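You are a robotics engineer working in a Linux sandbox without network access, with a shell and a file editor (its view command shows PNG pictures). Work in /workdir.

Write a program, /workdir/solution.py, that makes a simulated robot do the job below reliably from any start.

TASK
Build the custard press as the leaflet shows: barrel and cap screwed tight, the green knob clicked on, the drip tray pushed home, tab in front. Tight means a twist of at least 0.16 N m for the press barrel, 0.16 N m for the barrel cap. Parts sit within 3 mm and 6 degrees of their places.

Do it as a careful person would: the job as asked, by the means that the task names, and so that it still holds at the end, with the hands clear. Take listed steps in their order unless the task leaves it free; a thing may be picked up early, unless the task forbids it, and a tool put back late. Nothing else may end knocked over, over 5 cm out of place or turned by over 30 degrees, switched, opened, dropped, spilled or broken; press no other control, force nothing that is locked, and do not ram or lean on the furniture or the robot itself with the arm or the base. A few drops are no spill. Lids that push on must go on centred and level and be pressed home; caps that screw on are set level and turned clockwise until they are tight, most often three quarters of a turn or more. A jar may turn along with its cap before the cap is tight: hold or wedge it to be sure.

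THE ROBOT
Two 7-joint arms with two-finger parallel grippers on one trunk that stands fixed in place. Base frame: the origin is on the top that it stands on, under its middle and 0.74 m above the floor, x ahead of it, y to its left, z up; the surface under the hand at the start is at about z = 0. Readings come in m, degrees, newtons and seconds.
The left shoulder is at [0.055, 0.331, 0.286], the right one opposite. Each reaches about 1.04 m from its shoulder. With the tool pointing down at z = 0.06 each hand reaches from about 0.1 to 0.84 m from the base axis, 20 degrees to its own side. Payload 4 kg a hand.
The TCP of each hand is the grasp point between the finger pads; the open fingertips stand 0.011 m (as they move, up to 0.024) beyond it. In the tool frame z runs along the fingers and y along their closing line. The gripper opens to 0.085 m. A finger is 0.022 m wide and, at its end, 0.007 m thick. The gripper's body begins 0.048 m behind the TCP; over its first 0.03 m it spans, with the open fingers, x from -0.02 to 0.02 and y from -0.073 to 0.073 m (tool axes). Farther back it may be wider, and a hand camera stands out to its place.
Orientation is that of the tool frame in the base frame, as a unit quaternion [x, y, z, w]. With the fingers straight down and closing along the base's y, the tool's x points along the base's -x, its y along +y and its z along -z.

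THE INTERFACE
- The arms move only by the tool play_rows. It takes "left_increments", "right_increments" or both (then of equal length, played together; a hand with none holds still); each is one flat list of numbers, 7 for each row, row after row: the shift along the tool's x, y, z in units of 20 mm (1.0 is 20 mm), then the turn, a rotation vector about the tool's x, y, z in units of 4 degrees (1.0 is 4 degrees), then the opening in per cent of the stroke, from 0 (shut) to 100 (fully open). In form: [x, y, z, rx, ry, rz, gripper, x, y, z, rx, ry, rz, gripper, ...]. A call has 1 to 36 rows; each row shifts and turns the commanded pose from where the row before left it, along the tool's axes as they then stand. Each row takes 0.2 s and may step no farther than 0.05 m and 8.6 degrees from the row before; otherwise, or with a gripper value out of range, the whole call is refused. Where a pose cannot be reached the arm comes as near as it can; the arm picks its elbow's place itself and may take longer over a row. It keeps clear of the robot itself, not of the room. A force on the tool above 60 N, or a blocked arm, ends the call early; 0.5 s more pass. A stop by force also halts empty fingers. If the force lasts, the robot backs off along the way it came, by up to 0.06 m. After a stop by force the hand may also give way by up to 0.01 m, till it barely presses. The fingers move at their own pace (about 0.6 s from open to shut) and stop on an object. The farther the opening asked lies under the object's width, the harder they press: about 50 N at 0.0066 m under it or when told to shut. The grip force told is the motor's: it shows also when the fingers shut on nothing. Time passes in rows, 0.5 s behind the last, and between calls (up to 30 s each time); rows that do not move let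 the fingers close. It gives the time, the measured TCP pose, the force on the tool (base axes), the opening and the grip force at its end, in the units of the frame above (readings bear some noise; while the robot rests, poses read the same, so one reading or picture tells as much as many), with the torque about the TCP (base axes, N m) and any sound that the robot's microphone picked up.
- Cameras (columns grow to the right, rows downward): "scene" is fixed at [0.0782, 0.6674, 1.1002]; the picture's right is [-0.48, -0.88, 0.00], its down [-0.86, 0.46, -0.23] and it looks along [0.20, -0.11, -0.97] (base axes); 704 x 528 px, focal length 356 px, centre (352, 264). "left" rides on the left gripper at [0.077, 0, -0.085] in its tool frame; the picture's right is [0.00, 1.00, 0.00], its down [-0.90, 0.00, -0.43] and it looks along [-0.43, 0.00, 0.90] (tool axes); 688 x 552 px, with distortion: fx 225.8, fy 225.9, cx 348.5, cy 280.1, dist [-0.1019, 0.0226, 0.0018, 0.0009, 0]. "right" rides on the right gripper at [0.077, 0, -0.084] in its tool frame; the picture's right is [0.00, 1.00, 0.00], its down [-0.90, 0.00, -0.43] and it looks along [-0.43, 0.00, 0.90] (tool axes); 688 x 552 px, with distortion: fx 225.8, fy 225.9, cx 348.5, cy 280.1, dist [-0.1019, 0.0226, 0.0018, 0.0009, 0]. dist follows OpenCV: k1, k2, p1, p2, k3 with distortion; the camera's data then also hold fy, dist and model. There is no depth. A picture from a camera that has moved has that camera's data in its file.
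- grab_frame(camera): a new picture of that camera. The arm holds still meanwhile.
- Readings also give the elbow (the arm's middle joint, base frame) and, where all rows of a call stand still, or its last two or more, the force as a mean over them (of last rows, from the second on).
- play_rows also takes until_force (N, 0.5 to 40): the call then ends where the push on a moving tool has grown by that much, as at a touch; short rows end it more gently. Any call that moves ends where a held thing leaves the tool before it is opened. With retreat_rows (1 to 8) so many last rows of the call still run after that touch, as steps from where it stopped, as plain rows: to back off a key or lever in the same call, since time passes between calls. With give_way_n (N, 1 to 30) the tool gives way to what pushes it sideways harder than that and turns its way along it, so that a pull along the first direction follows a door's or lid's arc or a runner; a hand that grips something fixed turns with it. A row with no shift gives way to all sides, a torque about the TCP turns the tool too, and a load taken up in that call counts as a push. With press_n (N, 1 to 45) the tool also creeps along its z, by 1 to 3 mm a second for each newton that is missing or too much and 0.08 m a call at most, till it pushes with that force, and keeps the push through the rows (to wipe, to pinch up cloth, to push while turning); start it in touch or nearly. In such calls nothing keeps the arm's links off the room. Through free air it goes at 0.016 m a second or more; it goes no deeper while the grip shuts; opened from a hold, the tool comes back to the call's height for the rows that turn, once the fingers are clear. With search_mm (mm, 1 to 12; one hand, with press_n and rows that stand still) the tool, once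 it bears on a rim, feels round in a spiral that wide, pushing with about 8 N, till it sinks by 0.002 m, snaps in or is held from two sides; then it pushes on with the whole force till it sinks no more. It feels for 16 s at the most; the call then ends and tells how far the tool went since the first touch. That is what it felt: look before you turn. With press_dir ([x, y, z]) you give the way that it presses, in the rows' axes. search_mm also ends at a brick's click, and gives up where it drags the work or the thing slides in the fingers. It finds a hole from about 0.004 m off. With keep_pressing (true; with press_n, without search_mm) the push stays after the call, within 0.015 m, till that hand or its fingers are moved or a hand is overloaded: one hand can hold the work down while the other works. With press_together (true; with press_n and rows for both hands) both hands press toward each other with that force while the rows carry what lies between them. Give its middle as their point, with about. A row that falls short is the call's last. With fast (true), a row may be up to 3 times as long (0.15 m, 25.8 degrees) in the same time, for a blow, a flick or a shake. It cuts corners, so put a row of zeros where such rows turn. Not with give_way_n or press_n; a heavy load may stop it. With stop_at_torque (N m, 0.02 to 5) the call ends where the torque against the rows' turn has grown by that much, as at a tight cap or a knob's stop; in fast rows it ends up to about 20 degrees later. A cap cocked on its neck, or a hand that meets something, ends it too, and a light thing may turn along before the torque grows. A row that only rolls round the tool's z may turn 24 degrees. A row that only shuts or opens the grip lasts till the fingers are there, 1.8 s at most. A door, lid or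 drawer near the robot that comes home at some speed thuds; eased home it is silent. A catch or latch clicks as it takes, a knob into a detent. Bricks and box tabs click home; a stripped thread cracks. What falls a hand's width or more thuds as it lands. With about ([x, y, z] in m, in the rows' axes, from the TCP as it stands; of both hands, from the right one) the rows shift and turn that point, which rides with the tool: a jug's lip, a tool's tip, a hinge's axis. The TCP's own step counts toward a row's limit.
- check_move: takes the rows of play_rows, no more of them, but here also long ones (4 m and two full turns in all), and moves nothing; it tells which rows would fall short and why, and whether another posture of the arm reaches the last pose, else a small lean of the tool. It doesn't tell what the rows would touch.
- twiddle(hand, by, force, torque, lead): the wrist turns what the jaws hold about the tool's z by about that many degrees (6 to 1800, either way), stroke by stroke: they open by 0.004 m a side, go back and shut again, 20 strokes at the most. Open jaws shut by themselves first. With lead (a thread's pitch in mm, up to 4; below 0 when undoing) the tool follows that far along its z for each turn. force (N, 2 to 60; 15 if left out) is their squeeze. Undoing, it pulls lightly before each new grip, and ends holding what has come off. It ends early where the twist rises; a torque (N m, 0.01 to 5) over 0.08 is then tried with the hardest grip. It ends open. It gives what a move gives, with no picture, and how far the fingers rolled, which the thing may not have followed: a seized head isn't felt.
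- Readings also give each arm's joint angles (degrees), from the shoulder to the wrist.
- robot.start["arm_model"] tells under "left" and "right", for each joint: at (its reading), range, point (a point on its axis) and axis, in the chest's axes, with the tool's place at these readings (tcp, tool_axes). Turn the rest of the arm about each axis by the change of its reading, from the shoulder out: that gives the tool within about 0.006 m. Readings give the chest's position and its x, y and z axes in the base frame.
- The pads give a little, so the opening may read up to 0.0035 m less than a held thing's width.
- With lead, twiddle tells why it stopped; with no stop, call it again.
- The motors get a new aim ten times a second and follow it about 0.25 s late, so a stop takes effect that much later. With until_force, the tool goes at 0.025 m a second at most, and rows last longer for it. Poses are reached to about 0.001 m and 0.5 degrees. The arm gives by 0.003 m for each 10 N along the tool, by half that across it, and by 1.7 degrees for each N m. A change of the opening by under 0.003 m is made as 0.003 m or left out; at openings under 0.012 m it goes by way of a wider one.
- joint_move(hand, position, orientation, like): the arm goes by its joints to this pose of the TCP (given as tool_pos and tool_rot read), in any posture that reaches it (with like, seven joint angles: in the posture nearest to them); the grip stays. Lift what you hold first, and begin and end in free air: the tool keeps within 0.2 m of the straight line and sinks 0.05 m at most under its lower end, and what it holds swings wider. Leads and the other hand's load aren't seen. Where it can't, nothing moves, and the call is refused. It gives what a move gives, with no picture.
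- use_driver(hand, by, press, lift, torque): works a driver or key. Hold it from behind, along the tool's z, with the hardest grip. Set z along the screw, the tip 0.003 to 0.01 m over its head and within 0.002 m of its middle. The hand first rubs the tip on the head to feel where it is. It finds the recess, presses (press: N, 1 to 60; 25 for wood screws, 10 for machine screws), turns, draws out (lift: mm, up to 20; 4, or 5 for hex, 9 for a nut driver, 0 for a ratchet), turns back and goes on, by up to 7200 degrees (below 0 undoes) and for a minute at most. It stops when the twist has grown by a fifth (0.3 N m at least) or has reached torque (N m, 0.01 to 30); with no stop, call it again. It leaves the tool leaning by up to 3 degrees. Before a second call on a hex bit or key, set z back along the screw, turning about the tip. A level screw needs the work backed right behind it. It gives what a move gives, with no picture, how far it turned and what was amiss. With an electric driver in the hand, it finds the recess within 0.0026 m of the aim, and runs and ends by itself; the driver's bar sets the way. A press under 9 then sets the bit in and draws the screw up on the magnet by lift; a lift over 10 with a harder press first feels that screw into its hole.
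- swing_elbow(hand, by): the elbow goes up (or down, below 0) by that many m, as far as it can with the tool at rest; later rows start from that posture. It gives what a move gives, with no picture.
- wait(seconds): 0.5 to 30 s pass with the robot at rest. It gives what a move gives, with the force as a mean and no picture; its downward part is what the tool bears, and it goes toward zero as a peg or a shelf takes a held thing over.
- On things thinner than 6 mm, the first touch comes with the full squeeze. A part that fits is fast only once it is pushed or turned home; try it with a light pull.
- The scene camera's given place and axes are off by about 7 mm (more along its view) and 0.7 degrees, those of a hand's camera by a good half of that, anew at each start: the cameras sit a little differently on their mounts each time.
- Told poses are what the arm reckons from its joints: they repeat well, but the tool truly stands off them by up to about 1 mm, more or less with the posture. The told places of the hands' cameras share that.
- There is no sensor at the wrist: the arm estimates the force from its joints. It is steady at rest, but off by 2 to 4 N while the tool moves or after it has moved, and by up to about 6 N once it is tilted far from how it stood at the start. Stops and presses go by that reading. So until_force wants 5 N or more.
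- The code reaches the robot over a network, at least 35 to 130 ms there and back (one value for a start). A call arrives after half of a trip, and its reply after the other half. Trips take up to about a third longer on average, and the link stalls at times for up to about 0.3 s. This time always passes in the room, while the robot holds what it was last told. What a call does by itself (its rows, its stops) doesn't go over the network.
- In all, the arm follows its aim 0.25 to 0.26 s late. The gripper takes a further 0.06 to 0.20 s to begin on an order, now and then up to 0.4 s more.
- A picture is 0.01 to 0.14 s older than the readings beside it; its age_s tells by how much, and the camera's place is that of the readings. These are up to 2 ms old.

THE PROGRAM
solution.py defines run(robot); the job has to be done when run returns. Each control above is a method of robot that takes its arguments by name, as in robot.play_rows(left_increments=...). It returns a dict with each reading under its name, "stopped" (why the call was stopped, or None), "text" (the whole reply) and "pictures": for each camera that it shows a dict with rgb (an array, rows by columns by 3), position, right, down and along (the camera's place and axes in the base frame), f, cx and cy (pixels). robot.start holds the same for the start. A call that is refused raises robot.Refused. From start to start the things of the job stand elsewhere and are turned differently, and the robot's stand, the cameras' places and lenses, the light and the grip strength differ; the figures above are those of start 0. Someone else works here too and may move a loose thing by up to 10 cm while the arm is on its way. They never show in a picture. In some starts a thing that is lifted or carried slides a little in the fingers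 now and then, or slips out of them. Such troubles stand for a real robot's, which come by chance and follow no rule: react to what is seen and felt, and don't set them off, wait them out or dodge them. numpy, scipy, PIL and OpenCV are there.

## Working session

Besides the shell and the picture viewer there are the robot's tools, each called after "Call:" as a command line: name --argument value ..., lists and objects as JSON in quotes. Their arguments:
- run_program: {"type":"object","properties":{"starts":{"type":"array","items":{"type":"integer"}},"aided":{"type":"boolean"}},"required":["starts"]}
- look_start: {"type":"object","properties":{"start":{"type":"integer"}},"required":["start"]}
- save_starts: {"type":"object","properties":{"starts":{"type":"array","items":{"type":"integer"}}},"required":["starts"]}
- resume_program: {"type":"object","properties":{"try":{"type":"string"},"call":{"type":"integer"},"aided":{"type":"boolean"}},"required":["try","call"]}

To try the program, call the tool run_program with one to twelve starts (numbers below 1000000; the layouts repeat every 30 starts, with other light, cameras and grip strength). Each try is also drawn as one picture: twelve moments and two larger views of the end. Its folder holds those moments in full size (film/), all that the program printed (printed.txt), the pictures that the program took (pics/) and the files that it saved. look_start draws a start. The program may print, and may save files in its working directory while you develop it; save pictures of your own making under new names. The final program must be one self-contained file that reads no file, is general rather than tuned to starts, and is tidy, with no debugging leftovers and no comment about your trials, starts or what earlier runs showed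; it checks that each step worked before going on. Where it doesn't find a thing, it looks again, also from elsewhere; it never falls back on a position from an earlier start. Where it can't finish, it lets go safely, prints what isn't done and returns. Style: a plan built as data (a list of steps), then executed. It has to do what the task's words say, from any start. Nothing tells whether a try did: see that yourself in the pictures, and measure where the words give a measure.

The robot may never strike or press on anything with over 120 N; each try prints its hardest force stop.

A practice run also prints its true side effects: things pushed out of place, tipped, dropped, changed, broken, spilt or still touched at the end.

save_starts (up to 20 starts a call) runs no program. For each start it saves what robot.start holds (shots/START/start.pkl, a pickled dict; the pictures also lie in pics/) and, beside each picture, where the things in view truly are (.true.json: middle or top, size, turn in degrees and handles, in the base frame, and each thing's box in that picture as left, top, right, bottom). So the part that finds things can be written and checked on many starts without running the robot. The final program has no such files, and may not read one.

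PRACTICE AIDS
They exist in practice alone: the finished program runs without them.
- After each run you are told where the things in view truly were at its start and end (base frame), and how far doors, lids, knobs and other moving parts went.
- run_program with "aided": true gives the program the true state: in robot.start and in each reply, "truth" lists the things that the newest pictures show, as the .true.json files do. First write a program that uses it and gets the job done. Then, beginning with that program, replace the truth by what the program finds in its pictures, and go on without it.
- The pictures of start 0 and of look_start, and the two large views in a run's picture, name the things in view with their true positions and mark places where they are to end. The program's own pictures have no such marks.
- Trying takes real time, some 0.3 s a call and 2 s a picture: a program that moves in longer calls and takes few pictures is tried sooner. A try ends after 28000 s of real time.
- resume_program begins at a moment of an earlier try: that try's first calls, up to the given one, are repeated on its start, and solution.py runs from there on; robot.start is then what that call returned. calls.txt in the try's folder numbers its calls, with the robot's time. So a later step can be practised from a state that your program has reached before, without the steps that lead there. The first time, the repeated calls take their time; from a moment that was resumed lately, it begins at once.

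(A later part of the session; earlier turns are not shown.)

```bash
cd /workdir && wc -l src/*.py dev/*.py && cat build.sh
```

```text
    77 src/10_geometry.py
   115 src/20_shape.py
    96 src/30_parts.py
   328 src/40_vision.py
   160 src/50_arm.py
   169 src/60_planner.py
   492 src/70_worker.py
    49 src/80_plan.py
    64 dev/base.py
    12 dev/col.py
    30 dev/col2.py
    12 dev/e1.py
    16 dev/e2.py
    20 dev/e3.py
    32 dev/e4.py
    14 dev/e5.py
    23 dev/e6.py
     9 dev/e7.py
    71 dev/fitgeo.py
    13 dev/g1.py
    11 dev/g2.py
    24 dev/g3.py
    10 dev/g4.py
    28 dev/geo.py
    25 dev/lib.py
    42 dev/m0.py
    25 dev/m1.py
    13 dev/m2.py
    41 dev/m3.py
    36 dev/m4.py
    10 dev/m5.py
     9 dev/mont.py
    10 dev/ov.py
    15 dev/p1.py
    17 dev/p2.py
    21 dev/rect.py
     5 dev/showrun.py
    68 dev/trace.py
    14 dev/tw.py
    23 dev/v1.py
  2249 total
#!/bin/bash
# usage: build.sh files... -> solution.py
out=/workdir/solution.py; : > $out
for f in "$@"; do cat $f >> $out; printf '\n\n' >> $out; done
python - <<'P'
s=open('/workdir/solution.py').read().rstrip()+'\n'
open('/workdir/solution.py','w').write(s); compile(s,'solution.py','exec')
P
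```

```bash
cd /workdir && cat src/10_geometry.py src/20_shape.py src/30_parts.py
```

```text
import copy
import itertools
import re
from collections import namedtuple
from functools import cached_property

import cv2
import numpy as np
from numpy.linalg import inv, norm
from scipy.spatial.transform import Rotation

# ----------------------------------------------------------------------------
# Geometry. Poses are 4 x 4 matrices; lengths are in m and angles in degrees.
# ----------------------------------------------------------------------------

MM = 0.001
X, Y, Z = np.eye(3)


def unit(v):
    v = np.asarray(v, float)
    return v / np.maximum(norm(v, axis=-1, keepdims=True), 1e-12)


def frame(position=(0, 0, 0), axes=np.eye(3)):
    pose = np.eye(4)
    pose[:3, :3], pose[:3, 3] = axes, position
    return pose


def shift(x=0.0, y=0.0, z=0.0):
    return frame((x, y, z))


def turn(axis, degrees):
    return frame(axes=cv2.Rodrigues(unit(axis) * np.radians(degrees))[0])


def nudge(six):
    """The pose for a shift (m) and a rotation vector (degrees)."""
    return frame(six[:3], cv2.Rodrigues(np.radians(np.asarray(six[3:], float)))[0])


def carry(pose, points):
    return np.asarray(points, float) @ pose[:3, :3].T + pose[:3, 3]


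def heading(v):
    return np.degrees(np.arctan2(v[1], v[0]))


def toward(degrees):
    return np.array([np.cos(np.radians(degrees)), np.sin(np.radians(degrees)), 0.0])


def wrap(degrees):
    return (degrees + 180) % 360 - 180


def angle(a, b):
    return np.degrees(np.arccos(np.clip(unit(a) @ unit(b), -1, 1)))


def rotation_between(a, b):
    """The rotation vector (degrees, in the axes of a) that turns pose a into pose b."""
    return Rotation.from_matrix(a[:3, :3].T @ b[:3, :3]).as_rotvec(degrees=True)


def between(a, b, share):
    pose = a @ nudge([0, 0, 0, *(rotation_between(a, b) * share)])
    pose[:3, 3] = a[:3, 3] + share * (b[:3, 3] - a[:3, 3])
    return pose


def pointing_down(position, yaw, pitch=0.0):
    """A tool pose with its camera toward yaw; a positive pitch leans the hand that way."""
    return frame(position) @ turn(Z, yaw) @ turn(Y, pitch) @ turn(X, 180)


class Shape:
    """A solid, given in mm: an outline (r, z) turned about z, and boxes.

    Upright bores (x, y, r, floor) and cuts (a point and the outward normal) take away from the boxes.
    Its marks are the edges that a picture shows: circles (x, y, r, z), lines (two points)
    and the flanks of turned surfaces (two outline points).
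    """

    GRID = 0.25 * MM

    def __init__(self, outline=(), boxes=(), bores=(), cuts=(), circles=(), lines=(), flanks=()):
        self.outline = np.reshape(outline, (-1, 2)) * MM
        self.boxes = np.reshape(boxes, (-1, 3, 2)) * MM
        self.bores = np.reshape(bores, (-1, 4)) * MM
        self.cuts = np.reshape(cuts, (-1, 2, 3)) * MM
        self.circles = np.reshape(circles, (-1, 4)) * MM
        self.lines = np.reshape(lines, (-1, 2, 3)) * MM
        self.flanks = np.reshape(flanks, (-1, 2, 2)) * MM

    @cached_property
    def section(self):
        """Signed distances to the outline, on a grid over r and z."""
        low = self.outline[:, 1].min() - 0.02
        size = ((self.outline.max(0) - [0, low] + 0.02) / self.GRID).astype(int)
        mask = np.zeros(size[::-1], np.uint8)
        corners = (self.outline - [0, low]) / self.GRID
        cv2.fillPoly(mask, [np.round(corners).astype(np.int32)], 1)
        outer, inner = (cv2.distanceTransform(m, cv2.DIST_L2, 5) for m in (1 - mask, mask))
        return low, np.where(mask, 1 - inner, outer) * self.GRID

    @cached_property
    def skin(self):
        """Points spread over the surface."""
        points = [np.zeros((0, 3))]
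        for a, b in zip(self.outline, np.roll(self.outline, -1, 0)):
            for radius, z in np.linspace(a, b, int(norm(b - a) / 0.007) + 1, False):
                turns = np.linspace(0, 2 * np.pi, 4 * int(radius / 0.005) + 4, False)
                points.append(np.c_[radius * np.cos(turns), radius * np.sin(turns), z + 0 * turns])
        for box in self.boxes:
            step = max(0.01, np.ptp(box, axis=1).max() / 12)
            points.append(list(itertools.product(*(np.linspace(lo, hi, int((hi - lo) / step) + 2) for lo, hi in box))))
        points = np.vstack(points)
        return points[np.abs(self.distance(points)) < 0.6 * MM]

    @cached_property
    def middle(self):
        return (self.skin.min(0) + self.skin.max(0)) / 2

    @cached_property
    def radius(self):
        return norm(self.skin - self.middle, axis=1).max()

    def distance(self, points):
        """How far points lie outside the solid (below 0: inside)."""
        x, y, z = np.moveaxis(points, -1, 0)
        gap = np.full(x.shape, np.inf)
        for box in self.boxes:
            dx, dy, dz = (np.maximum(lo - c, c - hi) for c, (lo, hi) in zip((x, y, z), box))
            out = np.sqrt(np.maximum(dx, 0) ** 2 + np.maximum(dy, 0) ** 2 + np.maximum(dz, 0) ** 2)
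            gap = np.minimum(gap, out + np.minimum(np.maximum(np.maximum(dx, dy), dz), 0))
        for bx, by, radius, floor in self.bores:
            gap = np.maximum(gap, np.minimum(radius - np.hypot(x - bx, y - by), z - floor))
        for point, normal in self.cuts:
            gap = np.maximum(gap, (points - point) @ unit(normal))
        if len(self.outline):
            low, table = self.section
            row, col = (z - low) / self.GRID, np.hypot(x, y) / self.GRID
            i, j = np.clip(row, 0, table.shape[0] - 1), np.minimum(col, table.shape[1] - 1)
            near = table[(i + 0.5).astype(int), (j + 0.5).astype(int)]
            gap = np.minimum(gap, near + np.hypot(row - i, col - j) * self.GRID)
        return gap

    def hides(self, points, eye):
        """Which of the points this solid hides from the eye."""
        rays = unit(eye - points)
        along = ((self.middle - points) * rays).sum(1)
        chord = np.sqrt(np.maximum(self.radius ** 2 - norm(self.middle - points, axis=1) ** 2 + along ** 2, 0))
        run, end = np.maximum(along - chord, 0.8 * MM), np.minimum(along + chord, norm(eye - points, axis=1))
        hidden = np.zeros(len(points), bool)
        while len(live := np.flatnonzero((run < end) & ~hidden)):
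            gap = self.distance(points[live, None] + rays[live, None] * (run[live, None] + [0, MM, 2 * MM])[..., None])
            hidden[live] = gap.min(1) < -0.15 * MM
            run[live] += 2 * MM + np.maximum(gap[:, 2], MM)
        return hidden

    def marks(self, eye, spacing):
        """Points on the edges as seen from the eye, and the edges' directions there."""
        points, tangents = [], []
        for x, y, radius, z in self.circles:
            a = np.linspace(0, 2 * np.pi, max(10, int(2 * np.pi * radius / spacing)), False)
            points.append(np.c_[x + radius * np.cos(a), y + radius * np.sin(a), z + 0 * a])
            tangents.append(np.c_[-np.sin(a), np.cos(a), 0 * a])
        lines = list(self.lines)
        for (r0, z0), (r1, z1) in self.flanks:
            cosine = (r0 + (r1 - r0) * (eye[2] - z0) / (z1 - z0)) / max(norm(eye[:2]), MM)
            for side in (-1, 1) if abs(cosine) < 0.97 else ():
                out = toward(heading(eye) + side * np.degrees(np.arccos(cosine)))
                lines.append((out * r0 + Z * z0, out * r1 + Z * z1))
        for a, b in lines:
            count = max(1, int(norm(b - a) / spacing))
            points.append(a + np.outer((np.arange(count) + 0.5) / count, b - a))
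            tangents.append(np.tile(unit(b - a), (count, 1)))
        return np.vstack(points), np.vstack(tangents)


def rim(x0, x1, y0, y1, heights, inset=0.0):
    """The four sides of a level rectangle at these heights, each shortened by inset at both ends."""
    return ([((x0 + inset, y, z), (x1 - inset, y, z)) for y in (y0, y1) for z in heights]
            + [((x, y0 + inset, z), (x, y1 - inset, z)) for x in (x0, x1) for z in heights])


def rings(*corners):
    return [(0, 0, r, z) for r, z in corners]
# ----------------------------------------------------------------------------
# The things of the job. Sizes in this section are in mm.
# ----------------------------------------------------------------------------

class Part:
    """A kind of thing: its shape and colour, the tilts it can rest at and where it is held.

    A pinch is a point (x, y, z), the yaw of the hand there, the width between the pads
    and how far the fingertips should reach past the point. Paint is some points that show its colour.
    """

    def __init__(self, name, shape, colour, pinches=(), tilts=(0,), paint=()):
        self.name, self.shape, self.colour, self.pinches, self.tilts = name, shape, colour, pinches, tilts
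        self.round = not len(shape.boxes)
        self.paint = np.multiply(paint, MM) if paint else np.random.default_rng(0).permutation(shape.skin)[:80]

    def resting(self, tilt):
        """The pose on the table at this tilt, with the part's middle over the origin."""
        pose = turn(Y, tilt) @ frame(-self.shape.middle if tilt else (0, 0, 0))
        return shift(z=-carry(pose, self.shape.skin)[:, 2].min()) @ pose


def nozzle(name, colour):
    return Part(name, Shape(
        outline=[(6, 0), (8, 0), (14, 12), (14, 25), (23.5, 25), (23.5, 33), (15, 33), (15, 36), (11, 36), (11, 12)],
        circles=rings((23.5, 33), (23.5, 25), (15, 36), (11, 36), (8, 0)),
        flanks=[((8, 0), (14, 12)), ((14, 12), (14, 25)), ((23.5, 25), (23.5, 33))]),
        colour, pinches=[(0, 0, 31, 0, 47, 6)], tilts=(0, 58, 180))


STEEL_NOZZLE, BLUE_NOZZLE = nozzle("steel nozzle", "grey"), nozzle("blue nozzle", "blue")

STAND = Part("stand", Shape(
    outline=[(15.5, 60), (22.9, 60), (22.9, 74), (15.5, 74)],
    boxes=[((-61.8, 74.8), (-99.7, 49.7), (0, 11.5)), ((-54, 116), (-36, 36), (58.5, 66)),
           ((-52, -42), (-30, 30), (10, 59)), ((42, 52), (-30, 30), (10, 59)),
           ((-45.5, -40.6), (-61, 30), (10, 18)), ((40.6, 45.5), (-61, 30), (10, 18)),
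           ((-39, 39), (36, 41), (10, 20))],
    bores=[(0, 0, 15.5, 30), (86, 0, 14.6, 30)],
    circles=[*rings((22.9, 74), (15.5, 74)), (86, 0, 14.6, 66)],
    lines=[*rim(-61.8, 74.8, -99.7, 49.7, (0, 11.5), 4), *rim(-54, 116, -36, 36, (58.5, 66), 4)]), "cream")

TRAY = Part("drip tray", Shape(
    boxes=[((-38.8, 38.8), (-40.8, 40.8), (0, 2.6)), ((-15.5, 15.5), (-43.8, -41), (0, 36)),
           ((-38.8, -36.5), (-40.8, 40.8), (0, 14)), ((36.5, 38.8), (-40.8, 40.8), (0, 14)),
           ((-38.8, 38.8), (-40.8, -38.5), (0, 14)), ((-38.8, 38.8), (38.5, 40.8), (0, 14))],
    lines=[*rim(-38.8, 38.8, -40.8, 40.8, [14], 5), *rim(-36.5, 36.5, -38.5, 38.5, (2.6, 14), 5),
           *rim(-15.5, 15.5, -43.8, -41, [36]), *[((x, -42.5, 15), (x, -42.5, 35)) for x in (-15.5, 15.5)]]),
    "grey", pinches=[(0, -42.5, 30, yaw, 31 if yaw % 180 else 3, 9) for yaw in (90, 0, 270, 180)])

RING = Part("seal ring", Shape(
    outline=[(16, 0), (23.4, 0), (23.4, 6), (16, 6)],
    circles=rings((23.4, 6), (23.4, 0), (16, 6), (16, 0))), "red", pinches=[(0, 0, 3, 0, 41.5, 6)])

BARREL = Part("barrel", Shape(
    outline=[(25.5, 0), (29.8, 0), (29.8, 28), (23.4, 28), (23.4, 86), (24, 86), (24, 95), (21.2, 95), (21.2, 21),
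             (25.5, 21)],
    circles=rings((29.8, 0), (25.5, 0), (29.8, 28), (24, 95), (21.2, 95)),
    flanks=[((29.8, 0), (29.8, 28)), ((23.4, 28), (23.4, 86))]),
    "grey", pinches=[(0, 0, 72, 0, 48, 12), (0, 0, 16, 0, 60, 8)], tilts=(0, 95, 180))

PISTON = Part("piston", Shape(
    outline=[(0, 0), (20.3, 0), (20.3, 13.2), (5, 13.2), (5, 124), (0, 124)],
    circles=rings((20.3, 0), (20.3, 13.2), (5, 124)), flanks=[((20.3, 0), (20.3, 13.2)), ((5, 15), (5, 124))]),
    "grey", pinches=[(0, 0, 108, 0, 10, 12), (0, 0, 55, 0, 10, 8)], tilts=(0, 98),
    paint=[*(r * toward(a) + 9 * Z for r in (11, 19) for a in range(0, 360, 30)), *(z * Z for z in (40, 80, 122))])

CAP = Part("barrel cap", Shape(
    outline=[(25.5, 0), (29.3, 0), (29.3, 17.8), (6.1, 17.8), (6.1, 13), (25.5, 13)],
    circles=rings((29.3, 0), (25.5, 0), (29.3, 17.8), (6.1, 17.8), (6.1, 13)), flanks=[((29.3, 0), (29.3, 17.8))]),
    "black", pinches=[(0, 0, 14, 0, 59, 9)], tilts=(0, 90, 180))

COLLAR = Part("collar", Shape(
    outline=[(5.6, 0), (11.8, 0), (11.8, 20), (5.6, 20)],
    circles=rings((11.8, 0), (11.8, 20), (5.6, 20), (5.6, 0)), flanks=[((11.8, 0), (11.8, 20))]),
    "orange", pinches=[(0, 0, 14, 0, 24, 8)], tilts=(0, 90))

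KNOB = Part("knob", Shape(
    outline=[(5.2, 0), (11.6, 0), (11.6, 15), (21, 18.5), (21, 28), (16, 32), (0, 32), (0, 14), (5.2, 14)],
    circles=rings((11.6, 0), (5.2, 0), (21, 18.5), (21, 28)), flanks=[((11.6, 0), (11.6, 15)), ((21, 18.5), (21, 28))]),
    "green", pinches=[(0, 0, 25, 0, 42, 7)], tilts=(0, 64, 180))

HOLDER = Part("ring holder", Shape(
    outline=[(0, 30), (19.5, 30), (19.5, 43), (14, 43), (14, 46), (0, 46)],
    boxes=[((-100, 100), (-30, 30), (0, 35.2))],
    circles=[(x, 0, 15.6, 35.2) for x in (-68, 68)], lines=rim(-100, 100, -30, 30, [35.2], 3)), "wood")

LEAFLET = Part("leaflet", Shape(
    boxes=[((-211, 211), (-94, 110), (0, 268))], cuts=[((0, -94, 0), (0, -100, 53))],
    lines=[((-205, -94, 0), (205, -94, 0)), *[((x, -94, 0), (x, -41, 100)) for x in (-211, 211)]]),
    "paper", paint=[(x, -94 + 0.53 * z, z) for x in range(-200, 201, 25) for z in (8, 32, 64)])

ARM_BASE = Shape(outline=[(0, 0), (47, 0), (47, 280), (0, 280)])
POLE = Shape(outline=[(0, 0), (45, 0), (45, 800), (0, 800)])
POLE_FOOT = Shape(outline=[(0, 0), (62, 0), (62, 30), (45, 110), (0, 110)])
WALL = Shape(boxes=[((-900, 900), (130, 400), (0, 900))])
```

```bash
cd /workdir && cat src/40_vision.py
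```

```text
# ----------------------------------------------------------------------------
# Seeing. Solids are pairs of a shape and its pose.
# ----------------------------------------------------------------------------

# Ranges of log(red / green), log(blue / green) and log(brightness), each less the table's.
COLOURS = {
    "table": ((-0.06, 0.045), (-0.08, 0.04), (-1.3, 0.5)),
    "cream": ((0.12, 0.24), (-0.2, 0.05), (-0.7, 1)),
    "paper": ((0.12, 0.2), (0.02, 0.1), (-0.3, 1)),
    "grey": ((0.04, 0.2), (0.03, 0.2), (-0.7, 1)),
    "black": ((-0.05, 0.3), (0.0, 0.3), (-4, -0.3)),
    "wood": ((0.25, 0.5), (-0.45, -0.12), (-1.3, 0.4)),
    "red": ((0.6, 4), (-0.36, 0.15), (-2, 1)),
    "orange": ((0.45, 1.6), (-3, -0.3), (-1.5, 1)),
    "green": ((-3, -0.2), (-3, -0.15), (-2, 1)),
    "blue": ((-3, -0.05), (0.3, 3), (-2, 1)),
}
SEEN = 1
BIT = {name: 2 << i for i, name in enumerate(COLOURS)}
BALL = unit([p for p in itertools.product((-1, 0, 1), repeat=3) if any(p)])

# How far a fit may shift (m) and turn (degrees) a thing, along and about three axes.
RESTING = (0.02, 0.02, 0, 0, 0, 10)
ANYHOW = (0.004, 0.004, 0.004, 6, 6, 6)
IN_HAND = (0.003, 0.001, 0.003, 0.5, 4, 1)
AS_GRIPPED = (0.00005, 0.001, 0, 0, 0, 0.5)
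MOUNT_PLAY = (0.004, 0.004, 0.006, 0.5, 0.5, 0.5)

Sighting = namedtuple("Sighting", "quality pose mount")


def table_colour(rgb):
    """The median of the pale green pixels, or None if there are few."""
    pixels = rgb[::4, ::4].reshape(-1, 3) + 4.0
    red, blue = (np.log(pixels[:, i] / pixels[:, 1]) for i in (0, 2))
    green = (red + blue < -0.13) & (red > -0.35) & (red < -0.03) & (blue > -0.35) & (pixels[:, 1] > 70)
    return np.median(pixels[green], 0) if green.mean() > 0.04 else None


class View:
    """One picture of the hand camera: where things fall in it, its colours and its edges."""

    def __init__(self, picture, tool, width, table, mount):
        axes = Rotation.from_matrix(np.transpose([picture[key] for key in ("right", "down", "along")]))
        self.told, self.tool, self.width = frame(picture["position"], axes.as_matrix()), tool, width
        self.focal, self.centre = np.array([picture["f"], picture["fy"]]), np.array([picture["cx"], picture["cy"]])
        self.rgb, self.distortion, self.table = picture["rgb"], picture["dist"], table
        self.gain = 150 / table[1]
        self.correct(mount)

    def correct(self, mount):
        """Take the camera to sit off its told place by this much."""
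        self.pose = self.told @ mount
        self.labels = self.colours() * self.uncovered()

    @property
    def eye(self):
        return self.pose[:3, 3]

    def project(self, points):
        x, y, z = np.moveaxis(carry(inv(self.pose), points), -1, 0)
        x, y = (np.clip(c / np.maximum(z, 1e-4), -4, 4) for c in (x, y))
        k1, k2, p1, p2, k3 = self.distortion
        r2 = x * x + y * y
        scale = 1 + r2 * (k1 + r2 * (k2 + r2 * k3)) + 2 * (p1 * y + p2 * x)
        return np.stack([x * scale + p2 * r2, y * scale + p1 * r2], -1) * self.focal + self.centre

    def shows(self, points):
        """The colour bits at these points; 0 outside the picture and behind the hand."""
        return sample(self.labels, self.project(points))

    def colours(self):
        logs = np.log((cv2.GaussianBlur(np.float32(self.rgb), (0, 0), 0.7) + 4) / np.float32(self.table))
        features = np.dstack([logs[..., 0] - logs[..., 1], logs[..., 2] - logs[..., 1], logs.mean(2)])
        labels, cross = np.full(features.shape[:2], SEEN, np.uint16), cv2.getStructuringElement(cv2.MORPH_CROSS, (3, 3))
        for name, ranges in COLOURS.items():
            grow = cv2.erode if name == "table" else cv2.dilate
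            labels[grow(cv2.inRange(features, *np.transpose(ranges)), cross) > 0] |= BIT[name]
        return labels

    def uncovered(self):
        mask = np.zeros(self.rgb.shape[:2], np.uint8)
        mask[4:-4, 4:-4] = 1
        for x, y, z, radius in np.vstack(hand_spheres(self.width)):
            if x < 0.03 and z > -0.09:
                self.blank(mask, carry(self.tool, [x, y, z] + BALL * (radius * (1.3 if z < -0.03 else 1) + 1.5 * MM)))
        return mask

    def blank(self, layer, points):
        """Clear the layer within the outline of these points."""
        pixels = self.project(points[carry(inv(self.pose), points)[:, 2] > 0.005])
        if len(pixels):
            cv2.fillConvexPoly(layer, cv2.convexHull(np.round(pixels).astype(np.int32)), 0)

    @cached_property
    def grain(self):
        """For each pixel, how clearly an edge runs near it, and the doubled angle of its normal."""
        red, green, blue = cv2.split(cv2.GaussianBlur(self.rgb * np.float32(self.gain), (0, 0), 0.8))
        tensor = 0
        for layer in ((red + green + blue) / 3, 1.5 * (red - green), 1.5 * (blue - green)):
            gx, gy = (cv2.Sobel(layer, cv2.CV_32F, *order, scale=1 / 8) for order in ((1, 0), (0, 1)))
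            tensor = tensor + np.dstack([gx * gx - gy * gy, 2 * gx * gy, gx * gx + gy * gy])
        tensor = cv2.GaussianBlur(tensor, (0, 0), 0.8)
        return np.float16(tensor[..., :2] / (tensor[..., 2:] + 25))

    def open_to(self, points, solids):
        """Which of the points are in the picture and not hidden."""
        keep = self.shows(points) > 0
        for shape, pose in solids:
            keep[keep] = ~shape.hides(carry(inv(pose), points[keep]), carry(inv(pose), self.eye))
        return keep

    def marks(self, shape, pose, solids=(), spacing=3.0):
        """The shape's visible edge points, their pixels and the edges' normals in the picture."""
        eye = carry(inv(pose), self.eye)
        points, tangents = shape.marks(eye, max(spacing * norm(eye - shape.middle) / self.focal[0], shape.radius / 30))
        keep = self.open_to(carry(pose, points), [(shape, pose), *solids])
        points, ahead = carry(pose, points[keep]), carry(pose, points[keep] + 0.1 * MM * tangents[keep])
        pixels = self.project(points)
        return points, pixels, unit(self.project(ahead) - pixels)[:, ::-1] * [1, -1]

    def edges(self, pixels, normals, reach):
        """How far along each normal the likeliest edge lies (pixels), and how clear it is (0 to 1)."""
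        steps = np.arange(-reach - 1, reach + 1.01, 0.25)
        places, along = pixels[:, None] + steps[:, None] * normals[:, None], normals[:, None, ::-1] * [1, -1]
        image = np.float32(self.rgb)
        left, middle, right = (cv2.remap(image, np.float32(places + k * along), None, cv2.INTER_CUBIC)
                               for k in (-1, 0, 1))
        profile = (left + middle + right) / 3
        slope = self.gain * norm(profile[:, 4:] - profile[:, :-4], axis=-1)
        before, here, after = slope[:, :-2], slope[:, 1:-1], slope[:, 2:]
        merit = np.where((here > before) & (here >= after), here * np.exp(-(steps[3:-3] / reach) ** 2), 0)
        peak = np.arange(len(pixels)), merit.argmax(1)
        fine = 0.125 * (before - after)[peak] / np.minimum((before + after - 2 * here)[peak], -1e-6)
        across = self.gain * norm((left - right)[:, 3:-3][peak], axis=-1) / 2
        clear = np.clip((here[peak] - 1.5 * across - 3) / 10, 0, 1) * (merit[peak] > 0)
        return steps[3:-3][peak[1]] + np.clip(fine, -0.25, 0.25), clear


def sample(layer, pixels):
    cols, rows = (np.clip(pixels[..., i] + 0.5, 0, layer.shape[1 - i] - 1).astype(int) for i in (0, 1))
    return layer[rows, cols]


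def levers(points, pulls, pivot):
    """How pixel offsets with these gradients grow with a shift and a turn in the pivot's axes."""
    return np.c_[pulls @ pivot[:3, :3], np.radians(np.cross(points - pivot[:3, 3], pulls) @ pivot[:3, :3])]


def crowded(pixels, normals):
    """Which edge points have another edge running close beside them."""
    apart = pixels[None] - pixels[:, None]
    across = np.abs((apart * normals[:, None]).sum(-1))
    return ((across > 0.7) & (norm(apart, axis=-1) < 3.2) & (np.abs(normals @ normals.T) > 0.93)).any(1)


def fit(part, pose, views, solids=(), play=RESTING, axes=np.eye(3), reaches=(4, 3, 2, 1.5, 1.5), mount_play=0):
    """Move the part within its play till its edges lie on those of the pictures.

    With mount_play the camera's place on the hand is fitted too.
    """
    spread, state = np.r_[play, np.broadcast_to(mount_play, 6)], np.zeros(12)
    pivot, start = frame(carry(pose, part.shape.middle), axes), pose
    cameras, views = [view.pose for view in views], [copy.copy(view) for view in views]
    for reach in reaches:
        table = [np.zeros((0, 15))]
        for view in views:
            points, pixels, normals = view.marks(part.shape, pose, solids)
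            if len(points):
                pulls = np.transpose([((view.project(points + 0.1 * MM * axis) - pixels) * normals).sum(1)
                                      for axis in (X, Y, Z)]) / (0.1 * MM)
                slopes = np.c_[levers(points, pulls, pivot), -levers(points, pulls, view.pose)] * spread
                table.append(np.c_[slopes, *view.edges(pixels, normals, reach), 1 - 0.8 * crowded(pixels, normals)])
        table, step = np.vstack(table), np.zeros(12)
        slopes, (offsets, clear, alone) = table[:, :12], table[:, 12:].T
        for _ in range(6):
            weighted = slopes.T * clear * alone / (1 + ((offsets - slopes @ step) / (0.3 * reach)) ** 2) ** 2
            step = np.linalg.solve(weighted @ slopes + np.eye(12), weighted @ offsets - state)
        state = state + step
        pose = pivot @ nudge((state * spread)[:6]) @ inv(pivot) @ start
        for view, camera in zip(views, cameras):
            view.pose = camera @ nudge((state * spread)[6:])
    found = (clear * alone) @ np.exp(-(offsets - slopes @ step) ** 2) / (alone.sum() + 8)
    return Sighting(found * painted(part, pose, views, solids) ** 0.5, pose, inv(views[0].told) @ views[0].pose)


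def painted(part, pose, views, solids):
    """The share of the part, as far as it is in sight, that has its colour."""
    points = carry(pose, part.paint)
    labels = np.concatenate([view.shows(points[view.open_to(points, solids)]) for view in views])
    return (labels & BIT[part.colour] > 0).sum() / (len(labels) + 1)


def slide(part, poses, views, solids=()):
    """Of these poses and small level shifts of them, the one whose edges agree best with the pictures."""
    span = max(9, 80 * part.shape.radius)
    shifts = np.array(list(itertools.product(np.arange(-span, span + 1, 1.5) * MM, repeat=2)))
    best, best_pose = -np.inf, None
    for pose in poses:
        total = np.zeros(len(shifts))
        for view in views:
            points, pixels, normals = view.marks(part.shape, pose, solids, spacing=5)
            moves = np.array([view.project(points + MM * axis) - pixels for axis in (X, Y)]) / MM
            doubled = np.c_[normals[:, 0] ** 2 - normals[:, 1] ** 2, 2 * normals[:, 0] * normals[:, 1]]
            total += np.tensordot(np.float64(sample(view.grain, pixels + np.tensordot(shifts, moves, 1))), doubled, 2)
        if total.max() > best:
            best, best_pose = total.max(), shift(*shifts[total.argmax()]) @ pose
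    return best_pose


def collides(part, pose, solids):
    points = carry(pose, part.paint)
    return any((shape.distance(carry(inv(place), points)) < -2 * MM).mean() > 0.15 for shape, place in solids)


def supported(part, pose, solids):
    """Whether the table or one of the solids is right under the part."""
    points = carry(pose, part.shape.skin)
    lowest = points[points[:, 2] < points[:, 2].min() + 2 * MM]
    return lowest[0, 2] < 0.005 or any(shape.distance(carry(inv(place), lowest)).min() < 0.004 for shape, place in solids)


def fringe(part, pose):
    """Points on the table a little outside the part's footprint."""
    points = carry(pose, part.shape.skin)
    ways = np.array([toward(a) for a in range(5, 360, 20)])
    corners = (points[(points @ ways.T).argmax(0)] + 0.012 * ways) * [1, 1, 0]
    return np.vstack([corners, (corners + np.roll(corners, 1, 0)) / 2])


class Field:
    """A grid over a stretch of the table, with what some views show at its cells, level by level."""

    CELL, LEVEL, MARGIN = 0.004, 0.008, 60

    def __init__(self, views, low, high):
        self.views = views
        xs, ys = (np.arange(a, b, self.CELL) for a, b in zip(low, high))
        self.ground = np.stack(np.meshgrid(xs, ys, [0.0], indexing="ij"), -1)[:, :, 0]
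        self.labels, self.shares = {}, {}

    def at(self, level):
        if level not in self.labels:
            self.labels[level] = np.array([view.shows(self.ground + level * self.LEVEL * Z) for view in self.views])
        return self.labels[level]

    @cached_property
    def table(self):
        """The cells within the outline of the table."""
        green = np.uint8((self.at(0) & BIT["table"]).any(0))
        mask, cells = np.zeros_like(green), cv2.findNonZero(cv2.morphologyEx(green, cv2.MORPH_OPEN, np.ones((7, 7))))
        return (mask if cells is None else cv2.fillConvexPoly(mask, cv2.convexHull(cells), 1)) > 0

    def share(self, colour, level):
        """How well the views agree on this colour; for the table, one view that shows it is enough."""
        if (colour, level) not in self.shares:
            hits = (self.at(level) & BIT[colour] > 0).sum(0)
            share = hits > 0 if colour == "table" else (hits / ((self.at(level) > 0).sum(0) + 0.2)) ** 2
            self.shares[colour, level] = np.pad(np.uint8(255 * share), self.MARGIN)
        return self.shares[colour, level]

    def match(self, colour, points):
        """For each cell, how well the points have this colour if their origin stands there."""
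        total = np.zeros(self.ground.shape[:2], np.uint16)
        for i, j, level in np.round(points / [self.CELL, self.CELL, self.LEVEL]).astype(int):
            i, j = (min(max(k + self.MARGIN, 0), 2 * self.MARGIN) for k in (i, j))
            total += self.share(colour, level)[i:i + total.shape[0], j:j + total.shape[1]]
        return total / np.float32(255 * len(points))

    def guesses(self, part, rest, solids):
        """For each likely place of a part that rests like this, the poses that suit its colour there."""
        steps = 1 if part.round and abs(rest[2, 2]) > 0.99 else int(min(90, part.shape.radius * 800))
        poses = [turn(Z, yaw) @ rest for yaw in np.linspace(0, 360, steps, False)]
        scores = np.array([self.match(part.colour, carry(pose, part.paint))
                           * (0.1 + self.match("table", fringe(part, pose)) ** 2) for pose in poses], np.float16)
        peaks = np.float32(scores.max(0) * np.where(self.table | (part is LEAFLET), 1, 0.2))
        size = int(0.6 * part.shape.radius / self.CELL) * 2 + 1
        tops = (peaks == cv2.dilate(peaks, np.ones((size, size)))) & (peaks > 0.015)
        for spot in self.ground[tops][np.argsort(-peaks[tops])][:30]:
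            near = norm(self.ground - spot, axis=-1) < 0.3 * part.shape.radius
            cells, local = self.ground[near], scores[:, near]
            places = [frame(cells[row.argmax()]) @ pose for pose, row in zip(poses, local)
                      if row.max() >= 0.7 * local.max()]
            if supported(part, places[0], solids) and (places := [p for p in places if not collides(part, p, solids)]):
                yield places

    def best_views(self, part, pose, solids, count=3):
        """The views that show most of the part, and largest."""
        points = carry(pose, part.paint)
        merits = [view.open_to(points, solids).mean() ** 2 / norm(view.eye - points.mean(0)) for view in self.views]
        return [self.views[i] for i in np.argsort(merits)[::-1][:count] if merits[i] > 0.3 * max(merits)]

    def search(self, part, rest, solids, count=4, **options):
        """Sightings of a part that rests like this."""
        return [fit(part, slide(part, poses, views), views, solids, **options)
                for poses in itertools.islice(self.guesses(part, rest, solids), count)
                if (views := self.best_views(part, poses[0], solids))]


class Clutter:
    """Whatever stands on the table beside the known solids, and all that lies beyond its edge."""

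    TOPS = np.array([12, 24, 36, 50, 66, 85, 110, 140, 180, 230, 290]) * MM
    MARGIN = 0.008

    def __init__(self, field, solids):
        self.corner, layers = field.ground[0, 0, :2], []
        for view in field.views:
            known = np.ones(view.labels.shape, np.uint8)
            for shape, pose in solids:
                view.blank(known, carry(pose, shape.skin))
            layers.append(view.labels * (cv2.erode(known, np.ones((7, 7))) | (view.labels & BIT["table"] > 0)))
        standing, distances = field.table.copy(), []
        for bottom in np.r_[0.002, self.TOPS[:-1]]:
            points = field.ground[standing] + bottom * Z
            labels = np.array([sample(layer, view.project(points)) for view, layer in zip(field.views, layers)])
            standing[standing] = ~(labels & BIT["table"]).any(0) & ((labels > 0).sum(0) >= 2)
            standing = cv2.morphologyEx(np.uint8(standing), cv2.MORPH_OPEN, np.ones((3, 3))) > 0
            taken = standing | ~field.table & (bottom < 0.03)
            distances.append(np.minimum(cv2.distanceTransform(np.uint8(~taken), cv2.DIST_L2, 5), 100) * field.CELL)
        self.distances = np.dstack(distances)

    def depth(self, centres, radii):
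        """How deep each set of spheres comes into the clutter's margin."""
        i, j = (np.clip((centres[..., k] - self.corner[k]) / Field.CELL + 0.5, 0, self.distances.shape[k] - 1).astype(int)
                for k in (0, 1))
        gaps = np.hypot(self.distances[i, j], np.maximum(centres[..., 2:] - self.TOPS, 0)).min(-1)
        return np.maximum(radii + self.MARGIN - gaps, 0).max(-1)
```

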